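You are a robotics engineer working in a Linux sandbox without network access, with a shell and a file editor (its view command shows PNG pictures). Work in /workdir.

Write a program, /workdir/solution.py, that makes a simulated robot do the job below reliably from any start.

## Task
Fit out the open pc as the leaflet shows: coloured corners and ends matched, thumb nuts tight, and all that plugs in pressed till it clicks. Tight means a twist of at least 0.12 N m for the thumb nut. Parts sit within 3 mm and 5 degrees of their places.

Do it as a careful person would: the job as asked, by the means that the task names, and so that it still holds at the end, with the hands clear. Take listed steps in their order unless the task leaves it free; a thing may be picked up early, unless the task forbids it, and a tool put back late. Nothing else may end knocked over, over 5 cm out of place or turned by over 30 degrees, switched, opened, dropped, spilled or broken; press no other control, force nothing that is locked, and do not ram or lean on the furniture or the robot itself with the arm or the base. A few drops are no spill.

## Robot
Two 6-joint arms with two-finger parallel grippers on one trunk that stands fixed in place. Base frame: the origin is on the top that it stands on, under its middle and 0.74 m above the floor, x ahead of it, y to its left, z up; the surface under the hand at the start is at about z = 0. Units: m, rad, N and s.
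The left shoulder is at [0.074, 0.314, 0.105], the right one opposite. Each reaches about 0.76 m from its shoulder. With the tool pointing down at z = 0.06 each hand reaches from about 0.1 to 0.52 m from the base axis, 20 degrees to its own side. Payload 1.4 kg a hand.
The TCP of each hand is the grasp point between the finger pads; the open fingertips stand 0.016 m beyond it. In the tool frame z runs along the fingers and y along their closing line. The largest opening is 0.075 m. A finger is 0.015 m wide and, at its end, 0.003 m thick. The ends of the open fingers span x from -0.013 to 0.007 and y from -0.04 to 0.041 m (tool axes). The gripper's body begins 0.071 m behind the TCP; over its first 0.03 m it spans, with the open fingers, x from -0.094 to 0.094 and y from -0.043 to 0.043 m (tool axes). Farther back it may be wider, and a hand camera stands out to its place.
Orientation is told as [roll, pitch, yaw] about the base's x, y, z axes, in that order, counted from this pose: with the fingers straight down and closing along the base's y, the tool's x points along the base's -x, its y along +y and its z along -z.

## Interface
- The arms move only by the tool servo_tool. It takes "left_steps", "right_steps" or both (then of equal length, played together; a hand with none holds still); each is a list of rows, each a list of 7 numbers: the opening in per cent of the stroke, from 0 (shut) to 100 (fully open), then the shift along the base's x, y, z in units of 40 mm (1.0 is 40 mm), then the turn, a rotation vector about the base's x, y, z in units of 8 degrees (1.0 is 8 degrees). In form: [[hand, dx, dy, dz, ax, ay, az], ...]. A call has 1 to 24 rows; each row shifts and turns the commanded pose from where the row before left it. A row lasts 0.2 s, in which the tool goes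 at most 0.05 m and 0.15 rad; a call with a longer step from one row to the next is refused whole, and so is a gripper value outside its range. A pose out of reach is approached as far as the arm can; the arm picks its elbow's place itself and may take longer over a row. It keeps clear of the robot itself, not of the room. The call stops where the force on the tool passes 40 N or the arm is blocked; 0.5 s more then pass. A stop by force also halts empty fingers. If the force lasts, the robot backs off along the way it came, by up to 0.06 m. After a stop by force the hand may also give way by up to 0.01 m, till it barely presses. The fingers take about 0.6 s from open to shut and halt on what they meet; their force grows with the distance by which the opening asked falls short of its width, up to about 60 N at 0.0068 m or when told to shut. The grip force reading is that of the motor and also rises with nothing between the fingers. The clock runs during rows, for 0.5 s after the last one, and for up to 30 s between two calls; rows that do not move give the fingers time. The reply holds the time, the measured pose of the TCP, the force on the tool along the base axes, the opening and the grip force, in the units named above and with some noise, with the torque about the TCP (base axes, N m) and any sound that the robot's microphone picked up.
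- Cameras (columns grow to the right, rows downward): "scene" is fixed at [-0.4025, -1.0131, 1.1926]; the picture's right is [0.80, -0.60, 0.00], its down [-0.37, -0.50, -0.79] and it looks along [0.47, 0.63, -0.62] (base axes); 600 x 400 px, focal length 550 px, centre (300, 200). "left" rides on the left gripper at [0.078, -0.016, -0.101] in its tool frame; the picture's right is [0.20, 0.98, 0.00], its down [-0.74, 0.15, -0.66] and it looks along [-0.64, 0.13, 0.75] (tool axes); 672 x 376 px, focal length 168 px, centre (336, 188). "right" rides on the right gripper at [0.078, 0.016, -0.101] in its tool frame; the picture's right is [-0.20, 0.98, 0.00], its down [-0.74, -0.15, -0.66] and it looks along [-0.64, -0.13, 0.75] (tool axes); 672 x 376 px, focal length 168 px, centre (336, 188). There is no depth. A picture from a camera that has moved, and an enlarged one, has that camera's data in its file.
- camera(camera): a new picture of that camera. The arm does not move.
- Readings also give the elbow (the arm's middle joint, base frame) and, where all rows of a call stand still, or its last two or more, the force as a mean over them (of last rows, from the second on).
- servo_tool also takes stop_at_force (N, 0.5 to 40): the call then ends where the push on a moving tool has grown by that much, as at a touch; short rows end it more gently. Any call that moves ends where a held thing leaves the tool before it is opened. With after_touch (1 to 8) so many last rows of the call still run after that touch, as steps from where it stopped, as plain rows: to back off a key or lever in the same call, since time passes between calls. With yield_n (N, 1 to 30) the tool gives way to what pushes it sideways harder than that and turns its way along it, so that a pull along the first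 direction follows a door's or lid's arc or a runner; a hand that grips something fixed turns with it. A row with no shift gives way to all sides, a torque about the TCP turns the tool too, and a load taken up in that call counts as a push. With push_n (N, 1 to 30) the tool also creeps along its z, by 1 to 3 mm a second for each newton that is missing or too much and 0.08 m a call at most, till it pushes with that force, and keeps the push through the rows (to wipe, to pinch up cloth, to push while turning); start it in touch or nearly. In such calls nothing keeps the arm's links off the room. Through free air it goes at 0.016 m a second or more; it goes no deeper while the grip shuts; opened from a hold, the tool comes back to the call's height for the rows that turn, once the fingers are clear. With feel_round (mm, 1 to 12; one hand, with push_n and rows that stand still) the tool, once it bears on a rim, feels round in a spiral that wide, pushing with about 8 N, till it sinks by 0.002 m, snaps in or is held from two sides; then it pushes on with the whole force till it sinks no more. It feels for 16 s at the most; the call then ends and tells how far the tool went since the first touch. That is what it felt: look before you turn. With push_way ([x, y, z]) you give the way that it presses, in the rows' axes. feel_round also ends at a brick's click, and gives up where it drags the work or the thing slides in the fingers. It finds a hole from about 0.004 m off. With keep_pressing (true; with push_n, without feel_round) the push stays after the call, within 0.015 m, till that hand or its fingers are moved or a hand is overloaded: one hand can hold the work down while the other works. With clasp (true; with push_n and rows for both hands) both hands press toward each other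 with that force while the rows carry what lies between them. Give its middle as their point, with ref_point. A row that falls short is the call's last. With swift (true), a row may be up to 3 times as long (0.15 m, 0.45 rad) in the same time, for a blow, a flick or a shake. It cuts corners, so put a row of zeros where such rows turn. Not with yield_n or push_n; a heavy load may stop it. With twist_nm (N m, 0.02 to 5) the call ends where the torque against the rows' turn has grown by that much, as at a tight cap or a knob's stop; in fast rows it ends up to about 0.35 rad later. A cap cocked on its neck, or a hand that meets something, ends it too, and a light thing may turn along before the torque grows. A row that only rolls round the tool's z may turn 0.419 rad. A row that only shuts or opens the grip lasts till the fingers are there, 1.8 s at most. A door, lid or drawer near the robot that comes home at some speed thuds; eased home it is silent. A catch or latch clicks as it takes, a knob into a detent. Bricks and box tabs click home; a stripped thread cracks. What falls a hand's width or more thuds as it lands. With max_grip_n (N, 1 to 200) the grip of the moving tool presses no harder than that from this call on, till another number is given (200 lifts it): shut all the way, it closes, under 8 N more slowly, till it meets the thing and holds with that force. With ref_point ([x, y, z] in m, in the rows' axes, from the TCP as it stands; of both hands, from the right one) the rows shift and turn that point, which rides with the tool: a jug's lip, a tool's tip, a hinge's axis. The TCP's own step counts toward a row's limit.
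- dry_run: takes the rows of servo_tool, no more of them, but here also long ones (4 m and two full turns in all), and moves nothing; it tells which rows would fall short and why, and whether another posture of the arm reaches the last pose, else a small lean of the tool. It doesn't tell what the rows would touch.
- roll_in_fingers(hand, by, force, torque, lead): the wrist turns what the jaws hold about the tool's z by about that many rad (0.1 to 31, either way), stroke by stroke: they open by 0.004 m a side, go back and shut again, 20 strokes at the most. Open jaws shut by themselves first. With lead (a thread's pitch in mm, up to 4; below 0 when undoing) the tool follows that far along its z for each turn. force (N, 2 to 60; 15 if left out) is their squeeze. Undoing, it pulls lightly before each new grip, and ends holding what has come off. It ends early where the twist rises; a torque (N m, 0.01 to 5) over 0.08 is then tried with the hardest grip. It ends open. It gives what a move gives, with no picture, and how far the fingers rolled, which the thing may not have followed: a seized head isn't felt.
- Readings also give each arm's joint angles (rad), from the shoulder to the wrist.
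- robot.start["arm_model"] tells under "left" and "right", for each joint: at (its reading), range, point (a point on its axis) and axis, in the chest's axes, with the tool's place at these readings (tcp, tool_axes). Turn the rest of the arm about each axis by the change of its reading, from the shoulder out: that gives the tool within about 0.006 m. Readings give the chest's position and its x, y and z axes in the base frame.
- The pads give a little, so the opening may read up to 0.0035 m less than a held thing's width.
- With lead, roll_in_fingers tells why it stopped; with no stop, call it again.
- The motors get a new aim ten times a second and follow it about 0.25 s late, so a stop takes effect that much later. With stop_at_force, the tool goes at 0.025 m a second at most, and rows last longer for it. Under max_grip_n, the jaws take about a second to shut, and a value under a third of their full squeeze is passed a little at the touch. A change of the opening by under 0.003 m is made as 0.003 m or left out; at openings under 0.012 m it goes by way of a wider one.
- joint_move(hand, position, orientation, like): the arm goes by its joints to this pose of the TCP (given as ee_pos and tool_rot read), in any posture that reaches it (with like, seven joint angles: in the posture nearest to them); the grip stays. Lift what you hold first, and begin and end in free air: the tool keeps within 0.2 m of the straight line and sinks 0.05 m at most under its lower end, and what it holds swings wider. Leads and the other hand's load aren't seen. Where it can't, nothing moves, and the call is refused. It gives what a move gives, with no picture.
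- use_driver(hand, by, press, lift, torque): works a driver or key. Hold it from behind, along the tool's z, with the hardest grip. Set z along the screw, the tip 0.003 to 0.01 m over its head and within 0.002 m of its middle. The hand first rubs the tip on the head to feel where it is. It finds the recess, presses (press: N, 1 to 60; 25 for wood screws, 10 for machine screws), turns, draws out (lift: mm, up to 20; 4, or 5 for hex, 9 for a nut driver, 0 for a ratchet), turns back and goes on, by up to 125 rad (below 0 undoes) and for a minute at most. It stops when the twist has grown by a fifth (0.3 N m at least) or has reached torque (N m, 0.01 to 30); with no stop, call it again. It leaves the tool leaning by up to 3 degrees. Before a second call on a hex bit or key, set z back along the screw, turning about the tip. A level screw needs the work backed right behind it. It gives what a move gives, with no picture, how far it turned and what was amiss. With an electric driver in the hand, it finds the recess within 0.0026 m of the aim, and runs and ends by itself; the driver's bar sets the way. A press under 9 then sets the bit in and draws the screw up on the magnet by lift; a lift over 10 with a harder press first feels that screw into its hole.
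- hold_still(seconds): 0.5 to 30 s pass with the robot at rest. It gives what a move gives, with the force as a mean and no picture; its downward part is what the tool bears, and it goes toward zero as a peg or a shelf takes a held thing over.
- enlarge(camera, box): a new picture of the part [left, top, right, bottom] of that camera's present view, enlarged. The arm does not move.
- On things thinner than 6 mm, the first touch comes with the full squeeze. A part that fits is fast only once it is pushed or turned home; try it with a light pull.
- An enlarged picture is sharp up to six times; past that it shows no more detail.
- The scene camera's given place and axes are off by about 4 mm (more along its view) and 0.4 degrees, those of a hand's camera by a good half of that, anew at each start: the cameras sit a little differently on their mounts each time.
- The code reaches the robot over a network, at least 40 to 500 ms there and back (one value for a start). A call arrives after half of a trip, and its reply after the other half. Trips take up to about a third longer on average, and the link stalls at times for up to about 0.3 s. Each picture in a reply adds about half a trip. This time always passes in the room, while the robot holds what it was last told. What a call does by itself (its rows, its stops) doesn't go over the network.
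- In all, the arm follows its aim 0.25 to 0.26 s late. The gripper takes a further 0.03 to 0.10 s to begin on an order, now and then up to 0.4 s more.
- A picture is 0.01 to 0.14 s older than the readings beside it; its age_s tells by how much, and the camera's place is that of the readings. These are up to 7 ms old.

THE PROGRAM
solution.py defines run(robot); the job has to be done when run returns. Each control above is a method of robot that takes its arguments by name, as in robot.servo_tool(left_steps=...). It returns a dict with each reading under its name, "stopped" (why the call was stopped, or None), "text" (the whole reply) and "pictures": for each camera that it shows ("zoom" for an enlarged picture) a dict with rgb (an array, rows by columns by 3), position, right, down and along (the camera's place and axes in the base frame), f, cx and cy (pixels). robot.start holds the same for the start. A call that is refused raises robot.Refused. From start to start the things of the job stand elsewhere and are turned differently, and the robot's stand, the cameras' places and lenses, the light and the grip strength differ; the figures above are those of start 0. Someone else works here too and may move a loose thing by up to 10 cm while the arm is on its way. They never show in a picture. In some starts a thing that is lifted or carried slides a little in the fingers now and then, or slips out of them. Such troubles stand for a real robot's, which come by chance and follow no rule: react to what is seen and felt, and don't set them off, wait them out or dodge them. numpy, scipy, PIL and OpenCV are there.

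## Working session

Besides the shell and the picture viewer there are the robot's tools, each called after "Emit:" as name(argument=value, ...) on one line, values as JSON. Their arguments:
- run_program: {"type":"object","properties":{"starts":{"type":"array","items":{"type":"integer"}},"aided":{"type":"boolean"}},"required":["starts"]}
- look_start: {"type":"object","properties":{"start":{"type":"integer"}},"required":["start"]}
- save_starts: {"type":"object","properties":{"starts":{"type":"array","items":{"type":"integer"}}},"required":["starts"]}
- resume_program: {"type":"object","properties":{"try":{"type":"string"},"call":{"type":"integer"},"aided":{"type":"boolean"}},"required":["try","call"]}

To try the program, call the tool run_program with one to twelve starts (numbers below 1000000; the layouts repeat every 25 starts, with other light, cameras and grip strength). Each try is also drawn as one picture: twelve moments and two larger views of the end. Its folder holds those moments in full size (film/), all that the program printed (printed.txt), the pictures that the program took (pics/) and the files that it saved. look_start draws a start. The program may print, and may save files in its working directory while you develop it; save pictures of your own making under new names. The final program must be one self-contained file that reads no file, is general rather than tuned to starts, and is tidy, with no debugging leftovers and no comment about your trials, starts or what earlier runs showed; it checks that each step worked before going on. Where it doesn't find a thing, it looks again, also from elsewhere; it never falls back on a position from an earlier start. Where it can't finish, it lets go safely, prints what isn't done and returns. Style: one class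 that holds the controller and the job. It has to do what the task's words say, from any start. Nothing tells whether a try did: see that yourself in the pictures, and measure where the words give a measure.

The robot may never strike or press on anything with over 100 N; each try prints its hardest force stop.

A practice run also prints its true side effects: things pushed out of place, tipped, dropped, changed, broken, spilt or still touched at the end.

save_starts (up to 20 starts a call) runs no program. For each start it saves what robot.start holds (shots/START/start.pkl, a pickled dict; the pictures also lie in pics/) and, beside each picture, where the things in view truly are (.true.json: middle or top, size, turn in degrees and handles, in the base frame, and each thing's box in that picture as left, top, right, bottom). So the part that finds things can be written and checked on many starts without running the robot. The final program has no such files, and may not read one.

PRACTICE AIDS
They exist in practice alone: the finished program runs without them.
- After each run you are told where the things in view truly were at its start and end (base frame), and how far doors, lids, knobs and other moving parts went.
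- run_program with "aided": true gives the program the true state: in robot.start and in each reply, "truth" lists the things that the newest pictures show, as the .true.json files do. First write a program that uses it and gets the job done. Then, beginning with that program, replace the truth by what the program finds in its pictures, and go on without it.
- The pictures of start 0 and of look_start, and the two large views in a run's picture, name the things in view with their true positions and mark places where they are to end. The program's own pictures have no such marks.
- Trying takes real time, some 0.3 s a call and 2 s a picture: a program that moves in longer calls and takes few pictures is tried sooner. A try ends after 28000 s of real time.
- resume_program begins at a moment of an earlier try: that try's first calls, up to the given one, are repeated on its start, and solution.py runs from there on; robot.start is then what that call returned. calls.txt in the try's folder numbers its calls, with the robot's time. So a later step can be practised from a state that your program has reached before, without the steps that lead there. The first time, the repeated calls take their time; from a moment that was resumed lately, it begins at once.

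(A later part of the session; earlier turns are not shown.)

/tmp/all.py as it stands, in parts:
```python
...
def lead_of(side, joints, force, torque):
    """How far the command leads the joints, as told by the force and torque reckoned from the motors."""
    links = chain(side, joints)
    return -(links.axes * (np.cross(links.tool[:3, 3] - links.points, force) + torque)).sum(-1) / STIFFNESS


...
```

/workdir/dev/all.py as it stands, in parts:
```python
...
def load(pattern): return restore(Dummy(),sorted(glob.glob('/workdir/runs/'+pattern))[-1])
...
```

```bash
cd /workdir && cat > /tmp/h.py <<'EOF'
exec(open('/workdir/dev/all.py').read())
np.set_printoptions(precision=2)
for L in (0,1,10):
    f=open('/workdir/runs/039_start%d/raw.pk'%L,'rb'); R=[]
    while True:
        try: R.append(pickle.load(f))
        except EOFError: break
    for side in (1,-1):
        S=[r for r in R if r[1]==side]
        if len(S)<30: continue
        lead=np.array([r[2]-r[3] for r in S]); est=np.array([lead_of(side,r[3],r[4],r[5]) for r in S])
        print(L,side,len(S),'lead med',np.median(lead,0)*1e3,'mad',np.median(np.abs(lead-np.median(lead,0)),0)*1e3)
        print('    est med',np.median(est,0)*1e3,'err mad',np.median(np.abs(est-lead),0)*1e3,'slope',np.array([np.polyfit(lead[:,k],est[:,k],1)[0] for k in range(6)]),'corr',np.array([np.corrcoef(lead[:,k],est[:,k])[0,1] for k in range(6)]))
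S=[r for r in R if r[1]==1][20:34]
for r in S: print(r[0],np.round((r[2]-r[3])*1e3),np.round(lead_of(1,r[3],r[4],r[5])*1e3),r[4],r[5])
EOF
python3 /tmp/h.py
```

```text
0 1 216 lead med [-0.15 -0.49  1.26 -1.52 -0.28  0.11] mad [1.98 6.4  4.7  5.36 3.47 3.07]
    est med [ 0.16  0.71  1.74  4.51 -2.96  0.49] err mad [ 2.93  6.3   5.33 33.25  8.51  5.6 ] slope [ 0.04  0.02  0.03 -0.16  0.18  0.01] corr [ 0.13  0.1   0.2  -0.15  0.27  0.02]
1 1 52 lead med [ 0.64 -1.2  -0.21 -4.71 -0.77  2.39] mad [2.37 3.24 3.41 4.4  3.58 4.45]
    est med [ 0.18  0.15  0.96  0.18 -0.76 -0.45] err mad [ 3.29  3.76  2.5  16.7   7.51  3.63] slope [ 0.26  0.22  0.77  1.29 -0.06  0.88] corr [ 0.26  0.24  0.68  0.37 -0.02  0.61]
1 -1 172 lead med [ 0.96  2.78 -0.9  -0.65  0.56  0.82] mad [1.58 4.88 5.69 5.   2.45 2.35]
    est med [ 0.05  0.5   0.89  2.77  2.44 -0.33] err mad [ 2.73  4.35  5.49 23.77  7.25  3.59] slope [ 0.19  0.63  0.45 -0.22  0.52  0.45] corr [ 0.24  0.7   0.6  -0.06  0.21  0.29]
10 1 148 lead med [-0.52  2.84  0.98 -1.56 -1.49 -1.15] mad [1.61 4.76 6.52 5.42 4.13 2.68]
    est med [-0.07  1.76  2.97  3.99 -0.26 -0.68] err mad [ 2.58  4.09  5.37 22.37  7.53  4.08] slope [0.34 0.79 0.88 0.69 0.9  0.35] corr [0.27 0.87 0.83 0.35 0.81 0.25]
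31 [ -6. -18.  15.  -7.  -1.  -2.] [-5. -0.  3. 27. 17. -4.] [ 0.9 -1.1 -0.2] [ 0.01 -0.05 -0.01]
32 [ -5. -11.   8. -14.  -1.  -5.] [-2. -4.  0. 22.  9. -6.] [ 1.1 -0.6 -0.9] [0.   0.01 0.03]
37 [ -7.  -7.  13. -18.  -6.  -7.] [ 1.  4.  3.  5. -7.  2.] [-0.1  0.3  0.9] [ 0.02 -0.03  0.  ]
38 [ -6.  -2.   7. -12.  -9.  -9.] [-2.  2.  2. 11. 10. -6.] [ 0.3 -0.6  0.3] [-0.01 -0.02  0.03]
41 [-2.  4. -3. -1. -7. -8.] [-0.  2.  4. 14.  0. -3.] [ 0.6 -0.1  0.5] [0.   0.03 0.03]
42 [-0.  3. -7.  3. -3. -3.] [ -1.  -4.  -8. -36.   2.   2.] [-1.4 -0.1 -0.9] [ 0.01 -0.02 -0.02]
43 [ 1.  3. -7.  4.  0.  1.] [  3.  -4.  -7. -31. -10.   1.] [-1.1  0.7 -0.9] [-0.02  0.    0.02]
44 [ 4.  4. -8.  7.  4.  5.] [ -1.  -3.  -7. -28.   5.   1.] [-1.1 -0.1 -0.8] [-0.02 -0.02 -0.02]
45 [ 2.  2. -6.  1.  1. -1.] [  1.  -3.  -8. -40.  -2.  -4.] [-1.5  0.1 -0.6] [-0.01  0.01  0.05]
46 [ 1. -3. -2. -0.  0. -2.] [-1.  0. -0. -4.  6. -5.] [-0.2 -0.4  0.1] [0.   0.   0.03]
47 [ 1. -7.  2. -4. -1. -4.] [ 3. -4. -2.  9. -9. -4.] [ 0.5  0.4 -1.1] [ 0.   -0.02  0.06]
48 [ 1. -4. -2. -3. -2. -2.] [ 0.  3.  7. 29.  1. -1.] [1.2 0.  0.8] [-0.02  0.03  0.  ]
49 [ 2.  0. -1. -6. -4.  1.] [ 1. -1.  1.  2. -7.  0.] [0.4 0.2 0. ] [0.03 0.07 0.02]
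50 [ 1.  5. -2. -6. -5.  3.] [  4.   1.   2.   9. -20.   6.] [0.5 0.9 0.3] [0.05 0.04 0.  ]
```

```bash
cd /workdir; ls; wc -l src/*.py
```

```text
__pycache__
dev
exp
mk.sh
pics
runs
shots
solution.py
src
src_c6
src_c7
src_c8
start0
survey.py
survey2.py
   103 src/a_head.py
    90 src/b_solids.py
   232 src/c_models.py
   237 src/d_vision.py
   348 src/d_vision2.py
   241 src/e_arm.py
    55 src/f_map.py
    45 src/f_plan.py
   281 src/g_robot.py
   145 src/h_calib.py
   132 src/i_find.py
   230 src/j_plan.py
    95 src/k_work.py
   157 src/l_look.py
   299 src/m_hand.py
   107 src/n_job.py
  2797 total
```

```bash
cd /workdir; cat src/g_robot.py
```

```text
# ---------------------------------------------------------------- the job

class Trouble(Exception):
    """A step did not go as planned."""


class Assembler:
    """Drives both arms, keeps track of the things on the table and fits the parts into the PC."""

    def __init__(self, robot):
        self.robot = robot
        self.random = np.random.default_rng(0)
        self.arms = [Record(name=name, side=side, offsets=np.zeros(6), play=np.zeros(6), trim=np.zeros(6),
                            droop=np.zeros(6), load=None, opening=STROKE, joints=unchain(side, read_pose(robot.start, name)), white=None)
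                     for name, side in (("left", 1), ("right", -1))]
        self.clicks = 0    # heard so far, less the pops of what came out again
        self.attempt = None    # the arm last sent to work, and its joint angles there
        self.setbacks = []    # the attempts that failed in the step at hand
        self.note(robot.start)
        for arm in self.arms:
            arm.aim = read_pose(robot.start, arm.name)
            whole = robot.start["pictures"][arm.name]
            arm.given_mount = arm.mount = inverse(arm.aim) @ camera_pose(whole)
            arm.lens = Record(f=whole["f"], centre=np.array([whole["cx"], whole["cy"]]),
                              size=np.array(whole["rgb"].shape[1::-1]))
        self.stand = np.eye(4)
        self.pc = Record(kind=None, shape=pc_shape(), pose=None, astray=False)
        self.kinds = part_kinds()
        self.things = []
        self.fixtures = relief([(fixtures_shape(), np.eye(4))], np.zeros(MAP_SIZE))[..., 0] * np.float32(1e-4)
        self.clutter = np.zeros(MAP_SIZE // 2, np.float32)
        self.ground = self.fixtures
        self.levels = None

    # ------------------------------------------------------------ where the arms are

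    def note(self, reply):
        """Takes in the readings of a reply."""
        for arm in self.arms:
            joints = read_joints(reply, arm.name, arm.side)
            arm.play = np.clip(arm.play - (joints - arm.joints), -PLAY, PLAY)
            arm.joints = joints
            arm.width = reply[arm.name + "_gripper_width"]
            arm.force = np.array(reply[arm.name + "_wrist_force"])
            arm.torque = np.array(reply[arm.name + "_ft_torque"])
        self.clicks += str(reply.get("heard")).count("snap") - str(reply.get("heard")).count("pop")
        return reply

    def other(self, arm):
        return self.arms[arm is self.arms[0]]

    def links(self, arm, joints):
        """Where the arm truly is at these readings."""
        joints = joints + arm.offsets
        links = chain(arm.side, joints + sag(arm.side, joints))
        return Record(tool=self.stand @ links.tool, points=apply(self.stand, links.points))

    def tool(self, arm):
        return self.links(arm, arm.joints + arm.play).tool

    def solve(self, arm, tool):
        """The readings at which the tool truly has this pose."""
        joints = unchain(arm.side, inverse(self.stand) @ tool)
        return joints - sag(arm.side, joints) - arm.offsets

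    def reach(self, arm, joints):
        return np.minimum(leeway(joints), leeway(joints + arm.offsets))

    def present(self, without=()):
        """All that is known to rest on the table or in the PC."""
        held = [arm.load.part for arm in self.arms if arm.load]
        return [thing for thing in [self.pc] + self.things
                if thing.pose is not None and not any(thing is t for t in [*without, *held])]

    def scene(self, without=()):
        return [(thing.shape, thing.pose) for thing in self.present(without)]

    def chart(self, *without):
        self.levels = relief(self.scene(without), self.ground)

    def room(self, arm, joints, opening, load=None, company=None):
        """The least distance of the arm and its load from the things and from company, at each row of joints."""
        links = self.links(arm, joints)
        hand = hand_skin(arm.side)
        points = hand_points(arm.side, links.tool, opening)
        room = (room_over(self.levels, points, np.where(hand.room > 0, 1, 2.5)) - hand.room).min(-1)
        _, upper, elbow, pitch, wrist, _ = np.moveaxis(links.points[..., None, :], -3, 0)
        limbs = np.concatenate([elbow + k * (pitch - elbow) for k in np.linspace(0, 1, 6)] + [wrist], -2)
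        room = np.minimum(room, room_over(self.levels, limbs).min(-1) - 0.04)
        rough = points[..., hand.room > 3 * MM, :]
        if load:
            carried = apply(links.tool @ load.pose, load.part.shape.skin)
            room = np.minimum(room, room_over(self.levels, carried).min(-1))
            rough = np.concatenate([rough, carried], -2)
        room = np.minimum(room, room_along(upper, elbow, rough).min(-1) - 0.04)
        room = np.minimum(room, 1.5 * room_to_trunk(arm.side, joints, opening))
        if company:
            room = np.minimum(room, self.room_from(company, np.concatenate([points, rough], -2), limbs))
        return room

    def room_from(self, arm, points, limbs):
        """The least distance of each row of points, and of limbs around them, from this arm."""
        links = self.links(arm, arm.joints)
        joints = np.r_[links.points[1:5], [apply(links.tool, [-0.044, 0, -0.1])]]
        bones = list(zip(joints, joints[1:]))
        room = np.min([room_along(a, b, limbs).min(-1) - 0.09 for a, b in bones]
                      + [room_along(a, b, points[..., ::5, :]).min(-1) - 0.055 for a, b in bones[:3]], 0)
        near = length(points[:, 0] - links.tool[:3, 3]) < 0.35
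        if near.any():
            local = apply(inverse(links.tool), points[near])
            beside = room_beside(hand_solids(arm.side, round(arm.width, 3)), local)
            if arm.load:
                beside = np.minimum(beside, room_beside(arm.load.part.shape.bulk, apply(inverse(arm.load.pose), local)))
            room[near] = np.minimum(room[near], beside.min(-1))
        return room

    # ------------------------------------------------------------ moving

    def send(self, arm, aims, rest=0, **options):
        """Commands these read poses, a row each; gives the reply of the last call."""
        aims = np.concatenate([[arm.aim], aims, np.repeat([aims[-1] if len(aims) else arm.aim], rest, 0)])
        turns = log_rot(aims[1:, :3, :3] @ np.swapaxes(aims[:-1, :3, :3], 1, 2)) / (8 * DEG)
        shifts = np.diff(aims[:, :3, 3], axis=0) / 0.04
        rows = np.c_[np.full(len(turns), arm.opening / STROKE * 100), shifts, turns]
        for first in range(0, len(rows), 24):
            reply = self.note(self.robot.servo_tool(**{arm.name + "_steps": rows[first:first + 24].tolist()}, **options))
            arm.aim = aims[first:first + 25][-1]
            audit(arm, reply)  #dbg
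            reply["halt"] = reply["stopped"] or next((key for key in reply if "out of reach" in key), None)
            felt = arm.joints + lead_of(arm.side, arm.joints, arm.force, arm.torque)
            if reply["halt"]:
                arm.aim = chain(arm.side, felt + arm.droop).tool
                break
            arm.droop = unchain(arm.side, arm.aim) - felt
        if arm.load and "left the tool" in str(reply["halt"]):
            self.miss_load(arm)
        return reply

    def unhindered(self, arm, reply):
        if reply["halt"]:
            raise Trouble(f"the {arm.name} arm was held up ({reply['halt']})")

    def paced(self, arm, waypoints, pace=1.0):
        """Read poses, a row each, that lead through these joint angles, easing in and out."""
        corners = np.r_[[unchain(arm.side, arm.aim)], waypoints]
        dense = np.concatenate([np.linspace(a, b, 20, endpoint=False) for a, b in zip(corners, corners[1:])]
                               + [corners[-1:]])
        tools = chain(arm.side, dense).tool
        steps = gap(tools[:-1], tools[1:])
        effort = np.r_[0, np.cumsum(np.maximum(length(steps[:, :3]) / 0.145, length(steps[:, 3:]) / 0.045) + 1e-9)]
        count = max(1, math.ceil(effort[-1] / pace + min(1.5, effort[-1])))
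        speeds = np.minimum(1, np.minimum(np.arange(count) + 0.8, count - np.arange(count) - 0.3) / 2)
        speeds = np.minimum(speeds * effort[-1] / speeds.sum(), 1)
        marks = np.cumsum(speeds)
        if marks[-1] < effort[-1] - 1e-6:
            marks = np.linspace(0, effort[-1], count + 1)[1:]
        return chain(arm.side, np.stack([np.interp(marks, effort, column) for column in dense.T], -1)).tool

    def glide(self, arm, waypoints, pace=1.0, rest=0):
        self.unhindered(arm, self.send(arm, self.paced(arm, waypoints, pace), rest))

    def anchor(self, arm):
        """Sets the command to where the hand is, in free air, so that it is known from here on."""
        here = chain(arm.side, arm.joints).tool
        angles = Rotation.from_matrix(here[:3, :3] @ DOWNWARD).as_euler("xyz")
        try:
            self.note(self.robot.joint_move(hand=arm.name, position=here[:3, 3].tolist(), orientation=angles.tolist(),
                                            like=np.insert(arm.joints, 2, 0).tolist()))
            arm.aim = here
        except self.robot.Refused:
            pass

    def room_for(self, arm, joints):
        """The room that the arm, as it now is, would have at each row of joints."""
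        opening = arm.width if arm.load else max(arm.opening, arm.width)
        return self.room(arm, joints, opening, arm.load, self.other(arm))

    def headroom(self, arm, tool):
        """The upward shift from this pose of the tool that gives the arm room to move about."""
        shifts = np.arange(0, 0.08, 0.01)[:, None] * UP
        joints = self.solve(arm, shifted(tool, shifts))
        room = self.room_for(arm, joints)
        open_way = np.minimum.accumulate((self.reach(arm, joints) > 0.025) & (room > min(room[0], 5 * MM) - 2 * MM))
        return shifts[np.where(open_way, np.minimum(room, 0.02) - 0.05 * shifts[:, Z], -1).argmax()]

    def route(self, arm, goal):
        """Waypoints from here to these joint angles that keep the arm clear, or None."""
        start = arm.joints
        ends = self.room_for(arm, np.array([start, goal]))
        tips = chain(arm.side, np.array([start, goal])).tool[:, :3, 3]

        def clear(a, b):
            joints = np.linspace(a, b, int(np.abs((b - a) * [2, 2, 2, 1.5, 1, 0.6]).max() / 0.07) + 3)
            away = length(chain(arm.side, joints).tool[:, None, :3, 3] - tips)
            needed = np.minimum(0.022, (ends - 2 * MM + 0.2 * away).min(1))
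            return self.reach(arm, b) > min(0.01, self.reach(arm, goal) - 1e-3) and (self.room_for(arm, joints) >= needed).all()

        if clear(start, goal):
            return [goal]
        lifts = [np.array([0, -up, back, -0.3 * back, 0, 0]) for up, back in ((0.15, 0), (0.3, 0.15), (0.45, 0.4))]
        lifts += [self.random.normal([0, -0.3, 0.1, -0.2, 0, 0], [0.15, 0.2, 0.3, 0.2, 0.2, 0.1]) for _ in range(14)]
        leaving, arriving = [start], [goal]
        for lift in lifts:
            if clear(start, start + lift):
                leaving.append(start + lift)
                for via in arriving:
                    if clear(start + lift, via):
                        return [start + lift, via, goal]
            if self.reach(arm, goal + lift) > 0.01 and clear(goal + lift, goal):
                arriving.append(goal + lift)
                for via in leaving:
                    if clear(via, goal + lift):
                        return [via, goal + lift, goal]
        return None

    def travel(self, arm, goal, rest=0):
        self.withdraw(arm, self.headroom(arm, self.tool(arm)))
        waypoints = self.route(arm, goal)
        if waypoints is None:
            raise Trouble(f"there is no clear way for the {arm.name} arm")
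        self.glide(arm, waypoints, rest=rest)
        arm.trim = np.zeros(6)

    def posture(self, arm, heading, radius, height, tilt):
        """Joint angles with the hand at this radius and heading (outward is positive) from its shoulder."""
        turn = spin(Z, arm.side * heading)
        place = shoulder(arm.side) * [1, 1, 0] + turn @ [radius, 0, height]
        return unchain(arm.side, pose(turn @ spin(Y, -tilt) @ DOWNWARD, place))

    def parking(self, arm):
        return self.posture(arm, 0.7, 0.18, 0.24, 0.45)

    def park(self, arm):
        goal = self.parking(arm)
        if np.abs(goal - arm.joints).max() > 0.1:
            self.travel(arm, goal)

    def grip(self, arm, opening):
        arm.opening = float(np.clip(opening, 0, STROKE))
        self.send(arm, np.zeros((0, 4, 4)), 1)

    # ------------------------------------------------------------ looking

    def picture(self, arm, middle, zoom):
        """An enlarged picture from this hand, around a pixel of its whole view."""
        size = arm.lens.size
        half = size / 2 / np.clip(zoom, 1.01, 6)
        middle = np.clip(middle, half + 0.01, size - half - 0.01)
        shot = self.robot.enlarge(camera=arm.name, box=[*(middle - half), *(middle + half)])["pictures"]["zoom"]
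        joints = unchain(arm.side, camera_pose(shot) @ inverse(arm.given_mount)) + arm.play
        tool = self.links(arm, joints).tool
        return Record(arm=arm, joints=joints, tool=tool, pose=tool @ arm.mount, own=self.robot_scene(arm, tool),
                      rgb=cv2.GaussianBlur(np.asarray(shot["rgb"], np.uint8), (0, 0), 0.7), white=arm.white,
                      f=shot["f"], centre=np.array([shot["cx"], shot["cy"]]), size=size)

    def robot_scene(self, arm, tool):
        """What a hand's camera may see of the robot: its own fingers and upper arm, and the other arm."""
        other = self.other(arm)
        theirs = self.links(other, other.joints + other.play)
        return ([(fingers_shape(round(arm.width, 4)), tool), (hand_shape(other.side, round(other.width, 4)), theirs.tool)]
                + arm_scene(self.links(arm, arm.joints))[:1] + arm_scene(theirs))

    def look_at(self, arm, points, spare=0.0):
        """A picture from this hand that holds these points, with some m to spare around them."""
        lens = arm.lens
        local = apply(inverse(self.tool(arm) @ arm.mount), points)
        pixels = np.clip(project(lens, local), 0, lens.size)
        extent = np.ptp(pixels, axis=0) + 2 * spare * lens.f / np.median(local[:, Z])
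        return self.picture(arm, (pixels.min(0) + pixels.max(0)) / 2, (lens.size / np.maximum(extent, 1)).min())

    def viewpoints(self, arm, targets, distances, lowest=0.35):
        """Joint angles, spread at random, from which the hand's camera sees a target past its fingers."""
        count = len(targets)
        draw = lambda low, high: self.random.uniform(low, high, count)
        heading, rise = draw(-math.pi, math.pi), np.arcsin(draw(lowest, 1))
        ray = -np.stack([np.cos(rise) * np.cos(heading), np.cos(rise) * np.sin(heading), np.sin(rise)], -1)
        in_camera = axes_from([0, -0.55, 1], [0, 1, 0])
        turn = axes_from(ray, self.random.normal(size=(count, 3))) @ in_camera.T
        joints = self.solve(arm, pose(turn, targets - ray * draw(*distances)[:, None]) @ inverse(arm.mount))
        return joints[(self.reach(arm, joints) > 0.08) & (np.abs(joints[:, 4] - math.pi / 2) < 0.8)]
```

```bash
cd /workdir; cat src/k_work.py src/m_hand.py
```

```text
    # ------------------------------------------------------------ moving finely

    def ease(self, arm, joints, rest=3):
        """A short smooth move of the command to these joint angles."""
        start = unchain(arm.side, arm.aim)
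        step = gap(arm.aim, chain(arm.side, joints).tool)
        count = 4 + int(max(length(step[:3]) / 0.06, length(step[3:]) / 0.02))
        shares = (1 - np.cos(np.arange(1, count + 1) * math.pi / count)) / 2
        return self.send(arm, chain(arm.side, start + shares[:, None] * (joints - start)).tool, rest)

    def learn(self, arm, tool):
        """Learns by how much the joints trail on their way to this pose; gives what is left to go."""
        arm.trim = np.clip(arm.trim + 0.8 * (self.solve(arm, tool) - arm.joints - arm.play), -0.1, 0.1)
        here = self.tool(arm)
        trace('   step z %.1f left' % (here[2, 3] / MM), (tool - here)[:3, 3] / MM, 'rot', gap(here, tool)[:3] / DEG, 'F', arm.force, 'lead', (unchain(arm.side, arm.aim) - arm.joints) * 1e3, level=2)  #dbg
        return Record(shift=(tool - here)[:3, 3], turn=length(gap(here, tool)[:3]))

    def step_to(self, arm, tool):
        self.unhindered(arm, self.ease(arm, self.solve(arm, tool) + arm.trim))
        return self.learn(arm, tool)

    def strain(self, arm, way):
        """The force with which the hand pushes this way, beyond what friction may take."""
        here = self.tool(arm)
        slope = (self.solve(arm, shifted(here, MM * way)) - self.solve(arm, here)) / MM
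        return (STIFFNESS * (unchain(arm.side, arm.aim) - arm.joints)) @ slope - FRICTION @ np.abs(slope)

    def relax(self, arm):
        """Takes the push off the hand and leaves it where it is."""
        arm.trim = np.zeros(6)
        self.ease(arm, arm.joints, 2)

    def steer(self, arm, tool, within, weights=1):
        """Brings the tool to this pose in free air."""
        for _ in range(7):
            left = self.step_to(arm, tool)
            if length(left.shift * weights) < within and left.turn < 12 * within:
                break

    def creep(self, arm, tool, stride):
        """Goes straight to this pose step by step; gives how far short of it something stopped the hand."""
        start = self.tool(arm)[:3, 3]
        way, distance = unit(tool[:3, 3] - start), length(tool[:3, 3] - start)
        left, stalls = distance, 0
        for _ in range(int(distance / stride) + 10):
            before = left
            self.step_to(arm, shifted(tool, -way * max(left - stride, 0)))
            left, strain = (tool[:3, 3] - self.tool(arm)[:3, 3]) @ way, self.strain(arm, way)
            stalls = (stalls + 1 + (strain > 4)) * (before - left < 0.4 * stride and strain > 1)
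            if left < 0.6 * MM or stalls > 1:
                break
        return left

    def stir(self, arm):
        """Bears down lightly and pushes round in a widening circle, so that what rests on a rim may find its way in."""
        joints, turns = arm.joints, np.linspace(0, 1, 18)
        forces = spin(Z, 5 * math.pi * turns)[..., X] * np.interp(turns, [0, 0.1, 0.9, 1], [0, 3, 6, 0])[:, None] - 5 * UP
        aims = joints + np.array([deflection(arm.side, joints, force) for force in forces])
        self.unhindered(arm, self.send(arm, np.r_[self.paced(arm, aims[:1]), chain(arm.side, aims[1:]).tool], 1))

    def press(self, arm, most, aside, clicks):
        """Presses the held part down ever harder, and with a force aside, till more clicks are heard or the force is at its most."""
        joints = arm.joints
        lean = lambda force: self.ease(arm, joints + deflection(arm.side, joints, force), 2)
        for force in (8, 16, 22, 27, 31, 35, 38, 41, 44, 47, 50):
            halted = lean(aside - force * UP)["halt"]
            trace('   press', force, 'moved', (self.tool(arm) - self.links(arm, joints).tool)[:3, 3] / MM, 'F', arm.force, level=1.5)  #dbg
            if halted or self.clicks > clicks or arm.force[Z] > most or force > 1.4 * most:
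                break
        trace('pressed', force, 'F', arm.force, 'click' if self.clicks > clicks else 'silent')  #dbg
        if force > 8:
            lean(-3 * UP)
        self.relax(arm)

    def withdraw(self, arm, shift, rest=0):
        """Moves the hand straight by this shift, as far as the arm reaches."""
        joints = self.solve(arm, shifted(self.tool(arm), np.linspace(0, 1, 9)[1:, None] * shift))
        trim = FRICTION / STIFFNESS * np.tanh((joints[-1] - arm.joints) / 0.02)
        if arm.load:
            trim += deflection(arm.side, arm.joints, 1.5 * UP)
        joints = joints[np.minimum.accumulate(self.reach(arm, joints + trim) > 0.005)]
        if len(joints) and length(shift) > MM:
            arm.trim = trim
            self.glide(arm, joints + trim, 0.3, rest)

    def go_near(self, arm, tool):
        """Brings the tool to this pose by a clear way, at last from above, and lets it settle there."""
        self.attempt = arm, self.solve(arm, tool)
        if np.abs(self.solve(arm, tool) - arm.joints).max() > 0.12:
            above = shifted(tool, self.headroom(arm, tool))
            self.travel(arm, self.solve(arm, above))
            if above[Z, 3] > tool[Z, 3]:
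                self.steer(arm, above, 4 * MM, [1, 1, 0.3])
        self.steer(arm, tool, 3 * MM)

    # ------------------------------------------------------------ handling the parts

    def grasp(self, arm, part, grip):
        """Shuts the fingers and checks that the part is between them."""
        opening = arm.opening
        for _ in range(3):
            self.grip(arm, 0)
            if arm.width < grip.width:
                break
        trace('closed width %.1f for %.1f' % (arm.width / MM, grip.width / MM), level=1 if abs(arm.width - grip.width + MM) > MM else 2)  #dbg
        widest = max(grip.width + 2.5 * MM, grip.opening - 2 * SLACK + 2.5 * MM)
        if not max(grip.width - 5.5 * MM, 0.6 * MM if grip.width > THIN else -MM) < arm.width < widest:
            self.grip(arm, opening)
            self.miss(part, "was missed by the fingers")
        arm.load = Record(part=part, pose=inverse(grip.pose), width=grip.width, sure=False)

    def miss(self, part, why):
        """Gives up a try at a part; after two of them it is looked for anew."""
        part.misses += 1
        if part.misses > 1 and not any(arm.load for arm in self.arms):
            self.lose(part, why, doubted=True)
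        raise Trouble(f"the {part.kind.name} {why}")

    def release(self, arm):
        load, arm.load = arm.load, None
        load.part.pose = self.tool(arm) @ load.pose
        self.grip(arm, max(load.width, arm.width) + 2 * SLACK)

    def way_in(self, arm, part, tool):
        """The shift back from a grip on a part along which the open hand comes to it most freely."""
        upward = unit(UP - tool[:3, Y] * tool[Z, Y])
        ways = unit(np.array([upward, upward - tool[:3, Z], -tool[:3, Z]]))
        shifts = ways[:, None] * np.linspace(0.25, 1, 7)[:, None] * HOVER
        tools = shifted(tool, shifts.reshape(-1, 3))
        joints = self.solve(arm, tools)
        room = np.minimum(self.room(arm, joints, arm.opening),
                          room_to_hand(apply(inverse(tools) @ part.pose, part.kind.skin), arm.opening).min(1))
        reached = np.minimum.accumulate(self.reach(arm, joints).reshape(3, -1) > 0.015, 1)
        worth = np.minimum(np.minimum.accumulate(room.reshape(3, -1), 1), 3.5 * MM) + 0.1 * shifts[..., Z]
        return shifts.reshape(-1, 3)[np.where(reached, worth, -1).argmax()]

    def take(self, arm, part, grip):
        """Picks a part up, unless a close look shows it to lie otherwise."""
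        self.chart()
        self.park(self.other(arm))
        self.grip(arm, grip.opening)
        self.chart(part)
        back = self.way_in(arm, part, part.pose @ grip.approach)
        self.chart()
        self.go_near(arm, shifted(part.pose @ grip.approach, back))
        lay = self.inspect(arm, part)
        if lay is None:
            return
        self.chart(part)
        tool = lay @ grip.approach
        self.steer(arm, shifted(tool, 0.75 * back), 1.5 * MM)
        tips = apply(part.pose @ grip.approach, fingertips(arm.opening))
        low = apply(part.pose, part.kind.skin)[:, Z].max() < tips[:, Z].min() + 0.014
        beyond = 4 * MM * (low and room_over(self.levels, tips, 9).min() < 4 * MM)
        if self.creep(arm, shifted(tool, -beyond * unit(back)), 8 * MM) > 3.5 * MM + beyond:
            self.miss(part, "could not be got at")
        if beyond:
            self.relax(arm)
        self.grasp(arm, part, grip)
        self.withdraw(arm, HOVER * UP, 3)
        if arm.width > grip.width + 1.5 * MM:
            arm.load.pose = inverse(grip.approach)
        found = self.check_load(arm)
        if grip.width <= THIN:
            view = self.look_over(arm, part.shape, lay, 0.02)
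            if fit([view], part.shape, lay, doubt(1, 2), self.scene()).found > found:
                self.creep(arm, tool, 8 * MM)
                self.release(arm)
                self.miss(part, "did not come up")
        part.misses = 0

    def shove(self, arm, part, tool, shift):
        """Sets the shut fingertips down in this pose and slides a part along with them, unless it lies otherwise."""
        self.chart()
        self.park(self.other(arm))
        self.grip(arm, 0)
        before = part.pose
        self.go_near(arm, shifted(tool, 0.5 * HOVER * UP))
        lay = self.inspect(arm, part)
        if lay is None:
            return
        tool = shifted(tool, apply(lay, part.shape.middle) - apply(before, part.shape.middle))
        if self.creep(arm, shifted(tool, -7 * MM * UP), 5 * MM) > 11 * MM:
            self.miss(part, "could not be got at")
        start = self.tool(arm)
        joints = self.solve(arm, shifted(start, np.linspace(0, 1, 9)[:, None] * shift))
        leads = FRICTION / STIFFNESS * np.tanh(np.gradient(joints, axis=0) / 0.003)
        leads += deflection(arm.side, joints, 2 * unit(shift) - 4 * UP)
        try:
            self.glide(arm, joints + leads, 0.15)
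        finally:
            trace('shoved', (self.tool(arm) - start)[:3, 3] / MM, 'of', shift / MM, 'F', arm.force)  #dbg
            part.pose = shifted(part.pose, (self.tool(arm) - start)[:3, 3] * [1, 1, 0])
        self.relax(arm)
        self.withdraw(arm, 1.5 * HOVER * UP, 3)
        self.inspect(arm, part)

    def set_down(self, arm, frame):
        """Stands the held part on the table."""
        self.chart()
        self.park(self.other(arm))
        self.go_near(arm, shifted(frame @ inverse(arm.load.pose), 0.5 * HOVER * UP))
        self.check_load(arm)
        if self.creep(arm, shifted(frame @ inverse(arm.load.pose), -4 * MM * UP), 5 * MM) > 11 * MM:
            raise Trouble(f"something lies where the {arm.load.part.kind.name} was to be set down")
        self.relax(arm)
        self.release(arm)
        self.withdraw(arm, HOVER * UP)

    def put_down(self, arm):
        """Lays the held part on the table, on a side of its own if the grip allows."""
        load, part = arm.load, arm.load.part
        self.chart()
        part.kind = tumbled(part.kind)
        hanging = spin(Y, np.array([-30, 0, 30]) * DEG) @ DOWNWARD @ load.pose[:3, :3]
        turns = spin(Z, np.arange(8)[:, None] * 45 * DEG) @ np.r_[part.kind.rests, hanging]
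        points = apply(pose(turns.reshape(-1, 3, 3)), part.shape.skin)
        feet = np.c_[points.mean(1)[:, :2], points[..., Z].min(1)]
        spots = self.free_spots(length(part.shape.high - part.shape.low) / 2, 5, least=-1)
        frames = pose(turns.reshape(-1, 3, 3), spots[:, None] - feet).reshape(-1, 4, 4)
        shaky = 10 * (np.arange(turns.shape[1]) >= len(part.kind.rests)) + 60 * np.ptp(points[:turns.shape[1], :, Z], axis=1)
        costs = self.rate_picks(arm, part.kind, frames, grip_of(load)).reshape(-1, len(shaky)) + shaky
        if np.isinf(costs.min()):
            raise Trouble(f"there is no place to put the {part.kind.name} down")
        self.set_down(arm, frames[costs.argmin()])

    def hand_over(self, giver, joints, grip):
        """Passes the held part to the other hand."""
        taker, part = self.other(giver), giver.load.part
        self.chart()
        self.park(taker)
        self.grip(taker, grip.opening)
        self.go_near(giver, self.links(giver, joints).tool)
        before = giver.load.pose
        self.check_load(giver, witness=True)
        if length(apply(giver.load.pose @ grip.pose, PAD) - apply(before @ grip.pose, PAD)) > 6 * MM:
            return
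        frame = self.feel_load(giver)
        self.attempt = taker, self.solve(taker, frame @ grip.pose @ BACK)
        self.travel(*self.attempt)
        self.steer(taker, frame @ grip.pose @ BACK, 3 * MM)
        for back in (0.6, 0):
            self.feel_load(giver)
            view = self.look_over(taker, part.shape, frame, 0.02)
            spread = about(pose(position=-part.shape.middle), doubt(0.6, 3 if back else 1.5))
            seen = home_in([view], part.shape, frame, spread, [], self.random, 0.3)
            trace('offer found %.2f' % seen.found, steps(frame, seen.pose))  #dbg
            shot([view], part.shape, seen.pose, [], 'offer')  #dbg
            frame = seen.pose if seen.found > 0.2 else frame
            if self.creep(taker, frame @ grip.pose @ pose(position=[0, 0, -back * HOVER]), 8 * MM) > 3 * MM:
                raise Trouble(f"the {taker.name} hand could not get at the {part.kind.name}")
        self.grasp(taker, part, grip)
        self.release(giver)
        self.withdraw(giver, -HOVER * self.tool(giver)[:3, Z])
        self.glide(giver, self.route(giver, self.parking(giver)) or [giver.joints])
        self.check_load(taker)

    def insert(self, arm, seat):
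        """Brings the held part over its seat and fits it, unless a look shows that its grip won't do."""
        load, part, kind = arm.load, arm.load.part, arm.load.part.kind
        self.chart()
        self.park(self.other(arm))
        costs = lambda: self.rate_seats(arm, kind, self.seat_poses(kind, seat), grip_of(load))[:, 0]
        turn = costs().argmin()
        place = pose(position=seat) @ kind.turns[turn]
        self.go_near(arm, holding(load, self.pc.pose @ place, kind.entry + 0.012))
        hands = self.post_witness(arm, part.shape, shifted(self.pc.pose @ place, kind.entry * UP))
        if len(hands) == 1 and not load.sure:
            return self.show_load(arm)
        seen = self.sight_seat(hands, place)
        if np.isinf(costs()[turn]):
            return
        self.steer(arm, holding(load, seen, kind.entry + 0.007), 1.5 * MM)
        clicks = self.clicks
        seen = self.push_home(hands, place)
        self.release(arm)
        part.pose = self.pc.pose @ place @ inverse(seen) @ part.pose
        self.withdraw(arm, 0.7 * HOVER * UP, 3)
        if kind.clicks and self.clicks <= clicks:
            self.lose(part, "came out again")
        height = 0 if kind.clicks else self.check_seated(hands, part, place)
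        part.seat, part.pose = seat, shifted(self.pc.pose @ place, (height if kind.proud else 0) * UP)

    def push_home(self, hands, place):
        """Feels the held part into its place and presses it; gives the place as the hand's readings have it."""
        arm, clicks = hands[0], self.clicks
        load, kind = arm.load, arm.load.part.kind
        seen, pecks, strays = self.sight_seat(hands, place), list(PECKS), 0
        aim = lambda: shifted(seen, seen[:3, :2] @ pecks[0])
        height = lambda: apply(inverse(seen) @ self.tool(arm) @ load.pose, load.part.shape.foot)[:, Z].max()
        deep = kind.entry > 0.01
        while pecks:
            self.steer(arm, holding(load, aim(), kind.entry + 0.003), 0.5 * MM, [1, 1, 0.25])
            self.creep(arm, holding(load, aim(), -3 * MM), 3 * MM)
            trace('touch', steps(seen, self.tool(arm) @ load.pose), 'F', arm.force, 'click' if self.clicks > clicks else '')  #dbg
            if deep and 0.5 * (kind.entry + kind.proud) < height() < kind.entry + 2.5 * MM:
                self.stir(arm)
                self.creep(arm, holding(load, aim(), -3 * MM), 3 * MM)
                trace('stirred', steps(seen, self.tool(arm) @ load.pose), 'F', arm.force, 'click' if self.clicks > clicks else '')  #dbg
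            if self.clicks > clicks:
                self.relax(arm)
                return seen
            if not deep or height() > 0.4 * (kind.entry + kind.proud):
                seen = self.sight_seat(hands, place)
            rise, miss = height(), (aim() - self.tool(arm) @ load.pose)[:3, 3] * [1, 1, 0]
            trace('  seen', steps(seen, self.tool(arm) @ load.pose), 'height %.1f' % (rise / MM), 'peck', pecks[0] / MM)  #dbg
            on_aim = length(miss) < (0.8 + 0.25 * strays) * MM
            shallow = not deep and rise < kind.entry + 2.5 * MM and (kind.clicks or strays or len(pecks) < len(PECKS))
            if rise < 0.65 * kind.entry + 0.2 * kind.proud or (on_aim and shallow):
                self.press(arm, kind.force, 3 * miss / max(length(miss), 0.8 * MM), clicks)
                if self.clicks > clicks or not kind.clicks:
                    return seen
                on_aim = True
            else:
                self.relax(arm)
            pecks, strays = (pecks[1:], 0) if on_aim or strays > 2 else (pecks, strays + 1)
            self.withdraw(arm, (kind.entry + 4 * MM - min(rise, kind.entry)) * UP, 2)
            if on_aim:
                seen = self.sight_seat(hands, place)
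        raise Trouble(f"the {kind.name} does not go home")

    # ------------------------------------------------------------ the thumb nuts

    def plan_strokes(self, nut):
        """The arm that can turn a nut farthest in one grip, and the tool's poses on that stroke in the nut's axes."""
        self.chart(nut)
        turns = pose(spin(Z, np.arange(0, -360, -10) * DEG), [0, 0, 0.0295])
        best = Record(worth=0)
        for arm, tilt in itertools.product(self.arms, range(0, 41, 8)):
            grips = turns @ pose(spin(Y, -tilt * DEG) @ DOWNWARD) @ pose(position=[0, 0, -TIP])
            costs = self.rate(arm, self.pc.pose @ pose(position=nut.seat) @ grips, np.full(36, 0.016), np.full(36, 0.033), 0.02)
            order = np.roll(np.arange(36), -costs.argmax())
            run = max(np.split(order, np.nonzero(np.isinf(costs[order]))[0]), key=len)[1:]
            run = run[max(len(run) - 18, 0) // 2:][:18]
            worth = (len(run) - 1) * (1 - tilt / 55) - costs[run].mean() if len(run) > 3 else 0
            if worth > best.worth:
                best = Record(worth=worth, arm=arm, grips=grips[run])
        if best.worth == 0:
            raise Trouble("no way was found to turn the thumb nut")
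        trace('strokes', best.arm.name, 'tilt %.0f' % (math.acos(-best.grips[0][Z, Z]) / DEG), 'run', len(best.grips))  #dbg
        return best.arm, best.grips

    def stroke(self, arm, tools, twist):
        """Grips a nut, turns it through these poses and goes back open; gives the angle and whether the twist stopped it."""
        start, joints = self.tool(arm), self.solve(arm, tools)
        if length((tools[0] - start)[:3, 3] * [1, 1, 0.7]) > 2.5 * MM:
            self.steer(arm, tools[0], 1.5 * MM, [1, 1, 0.6])
        leads = np.linspace(1, 1.5, len(joints))[:, None] * deflection(arm.side, joints, -2.5 * UP)
        leads[-1] = 0
        arm.opening = 0
        reply = self.send(arm, np.r_[[arm.aim], self.paced(arm, (joints + leads)[1:])], twist_nm=twist)
        tight, width, end = "torque" in str(reply["halt"]), arm.width, self.tool(arm)
        reached = length(gap(tools, end)[:, :3]).argmin()
        trace('stroke %.0f' % (length(gap(start, end)[:3]) / DEG), 'w %.1f tq' % (width / MM), arm.torque[2] * 1e3, 'F', arm.force, (start - tools[0])[:3, 3] / MM, (end - tools[reached])[:3, 3] / MM, 'tight' if tight else reply['halt'] or '', level=1.5)  #dbg
        if not tight:
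            self.unhindered(arm, reply)
        if abs(width - 0.0155) > 3 * MM:
            raise Trouble("the fingers missed the thumb nut")
        arm.opening = 0.033
        back = self.solve(arm, shifted(tools[reached::-1], np.minimum(np.arange(reached, -1, -1), 2)[:, None] * MM * UP))
        self.unhindered(arm, self.send(arm, np.r_[[arm.aim], self.paced(arm, back + arm.trim)], 1))
        if reached > 2:
            self.learn(arm, tools[0])
        return length(gap(start, end)[:3]), tight

    def tighten(self, nut):
        """Screws a nut down on its stud; tells whether it is tight."""
        arm, grips = self.plan_strokes(nut)
        place = pose(position=nut.seat)
        left = max(gap(self.pc.pose @ place, nut.pose)[5], 0)
        self.chart()
        self.park(self.other(arm))
        self.grip(arm, 0.033)
        self.go_near(arm, shifted(self.pc.pose @ place @ grips[0], (left + 0.018) * UP))
        seen = self.as_read(self.seat_views([arm], nut, place)[0], place)
        tools = lambda: shifted(seen, max(left, 0) * UP) @ grips
        stops = 0
        try:
            if self.creep(arm, tools()[0], 8 * MM) > 4 * MM:
                raise Trouble("the fingers met something over the thumb nut")
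            while stops < 2 and left > -3 * MM:
                angle, tight = self.stroke(arm, tools(), TIGHT if left > -MM else 0.8 * TIGHT)
                left -= PITCH * max(angle, 0.5) / (2 * math.pi)
                stops = stops + 1 if tight else 0
        finally:
            self.grip(arm, 0.033)
        trace('tightened: left %.1f stops %d' % (left / MM, stops))  #dbg
        self.withdraw(arm, 0.7 * HOVER * UP)
        nut.pose = shifted(self.pc.pose @ place, max(left, 0) * UP)
        hands = self.post_witness(arm, nut.shape, nut.pose)
        height = self.check_seated(hands, nut, place)
        nut.pose = shifted(self.pc.pose @ place, max(height, 0) * UP)
        return height < 1.8 * MM and stops == 2
```

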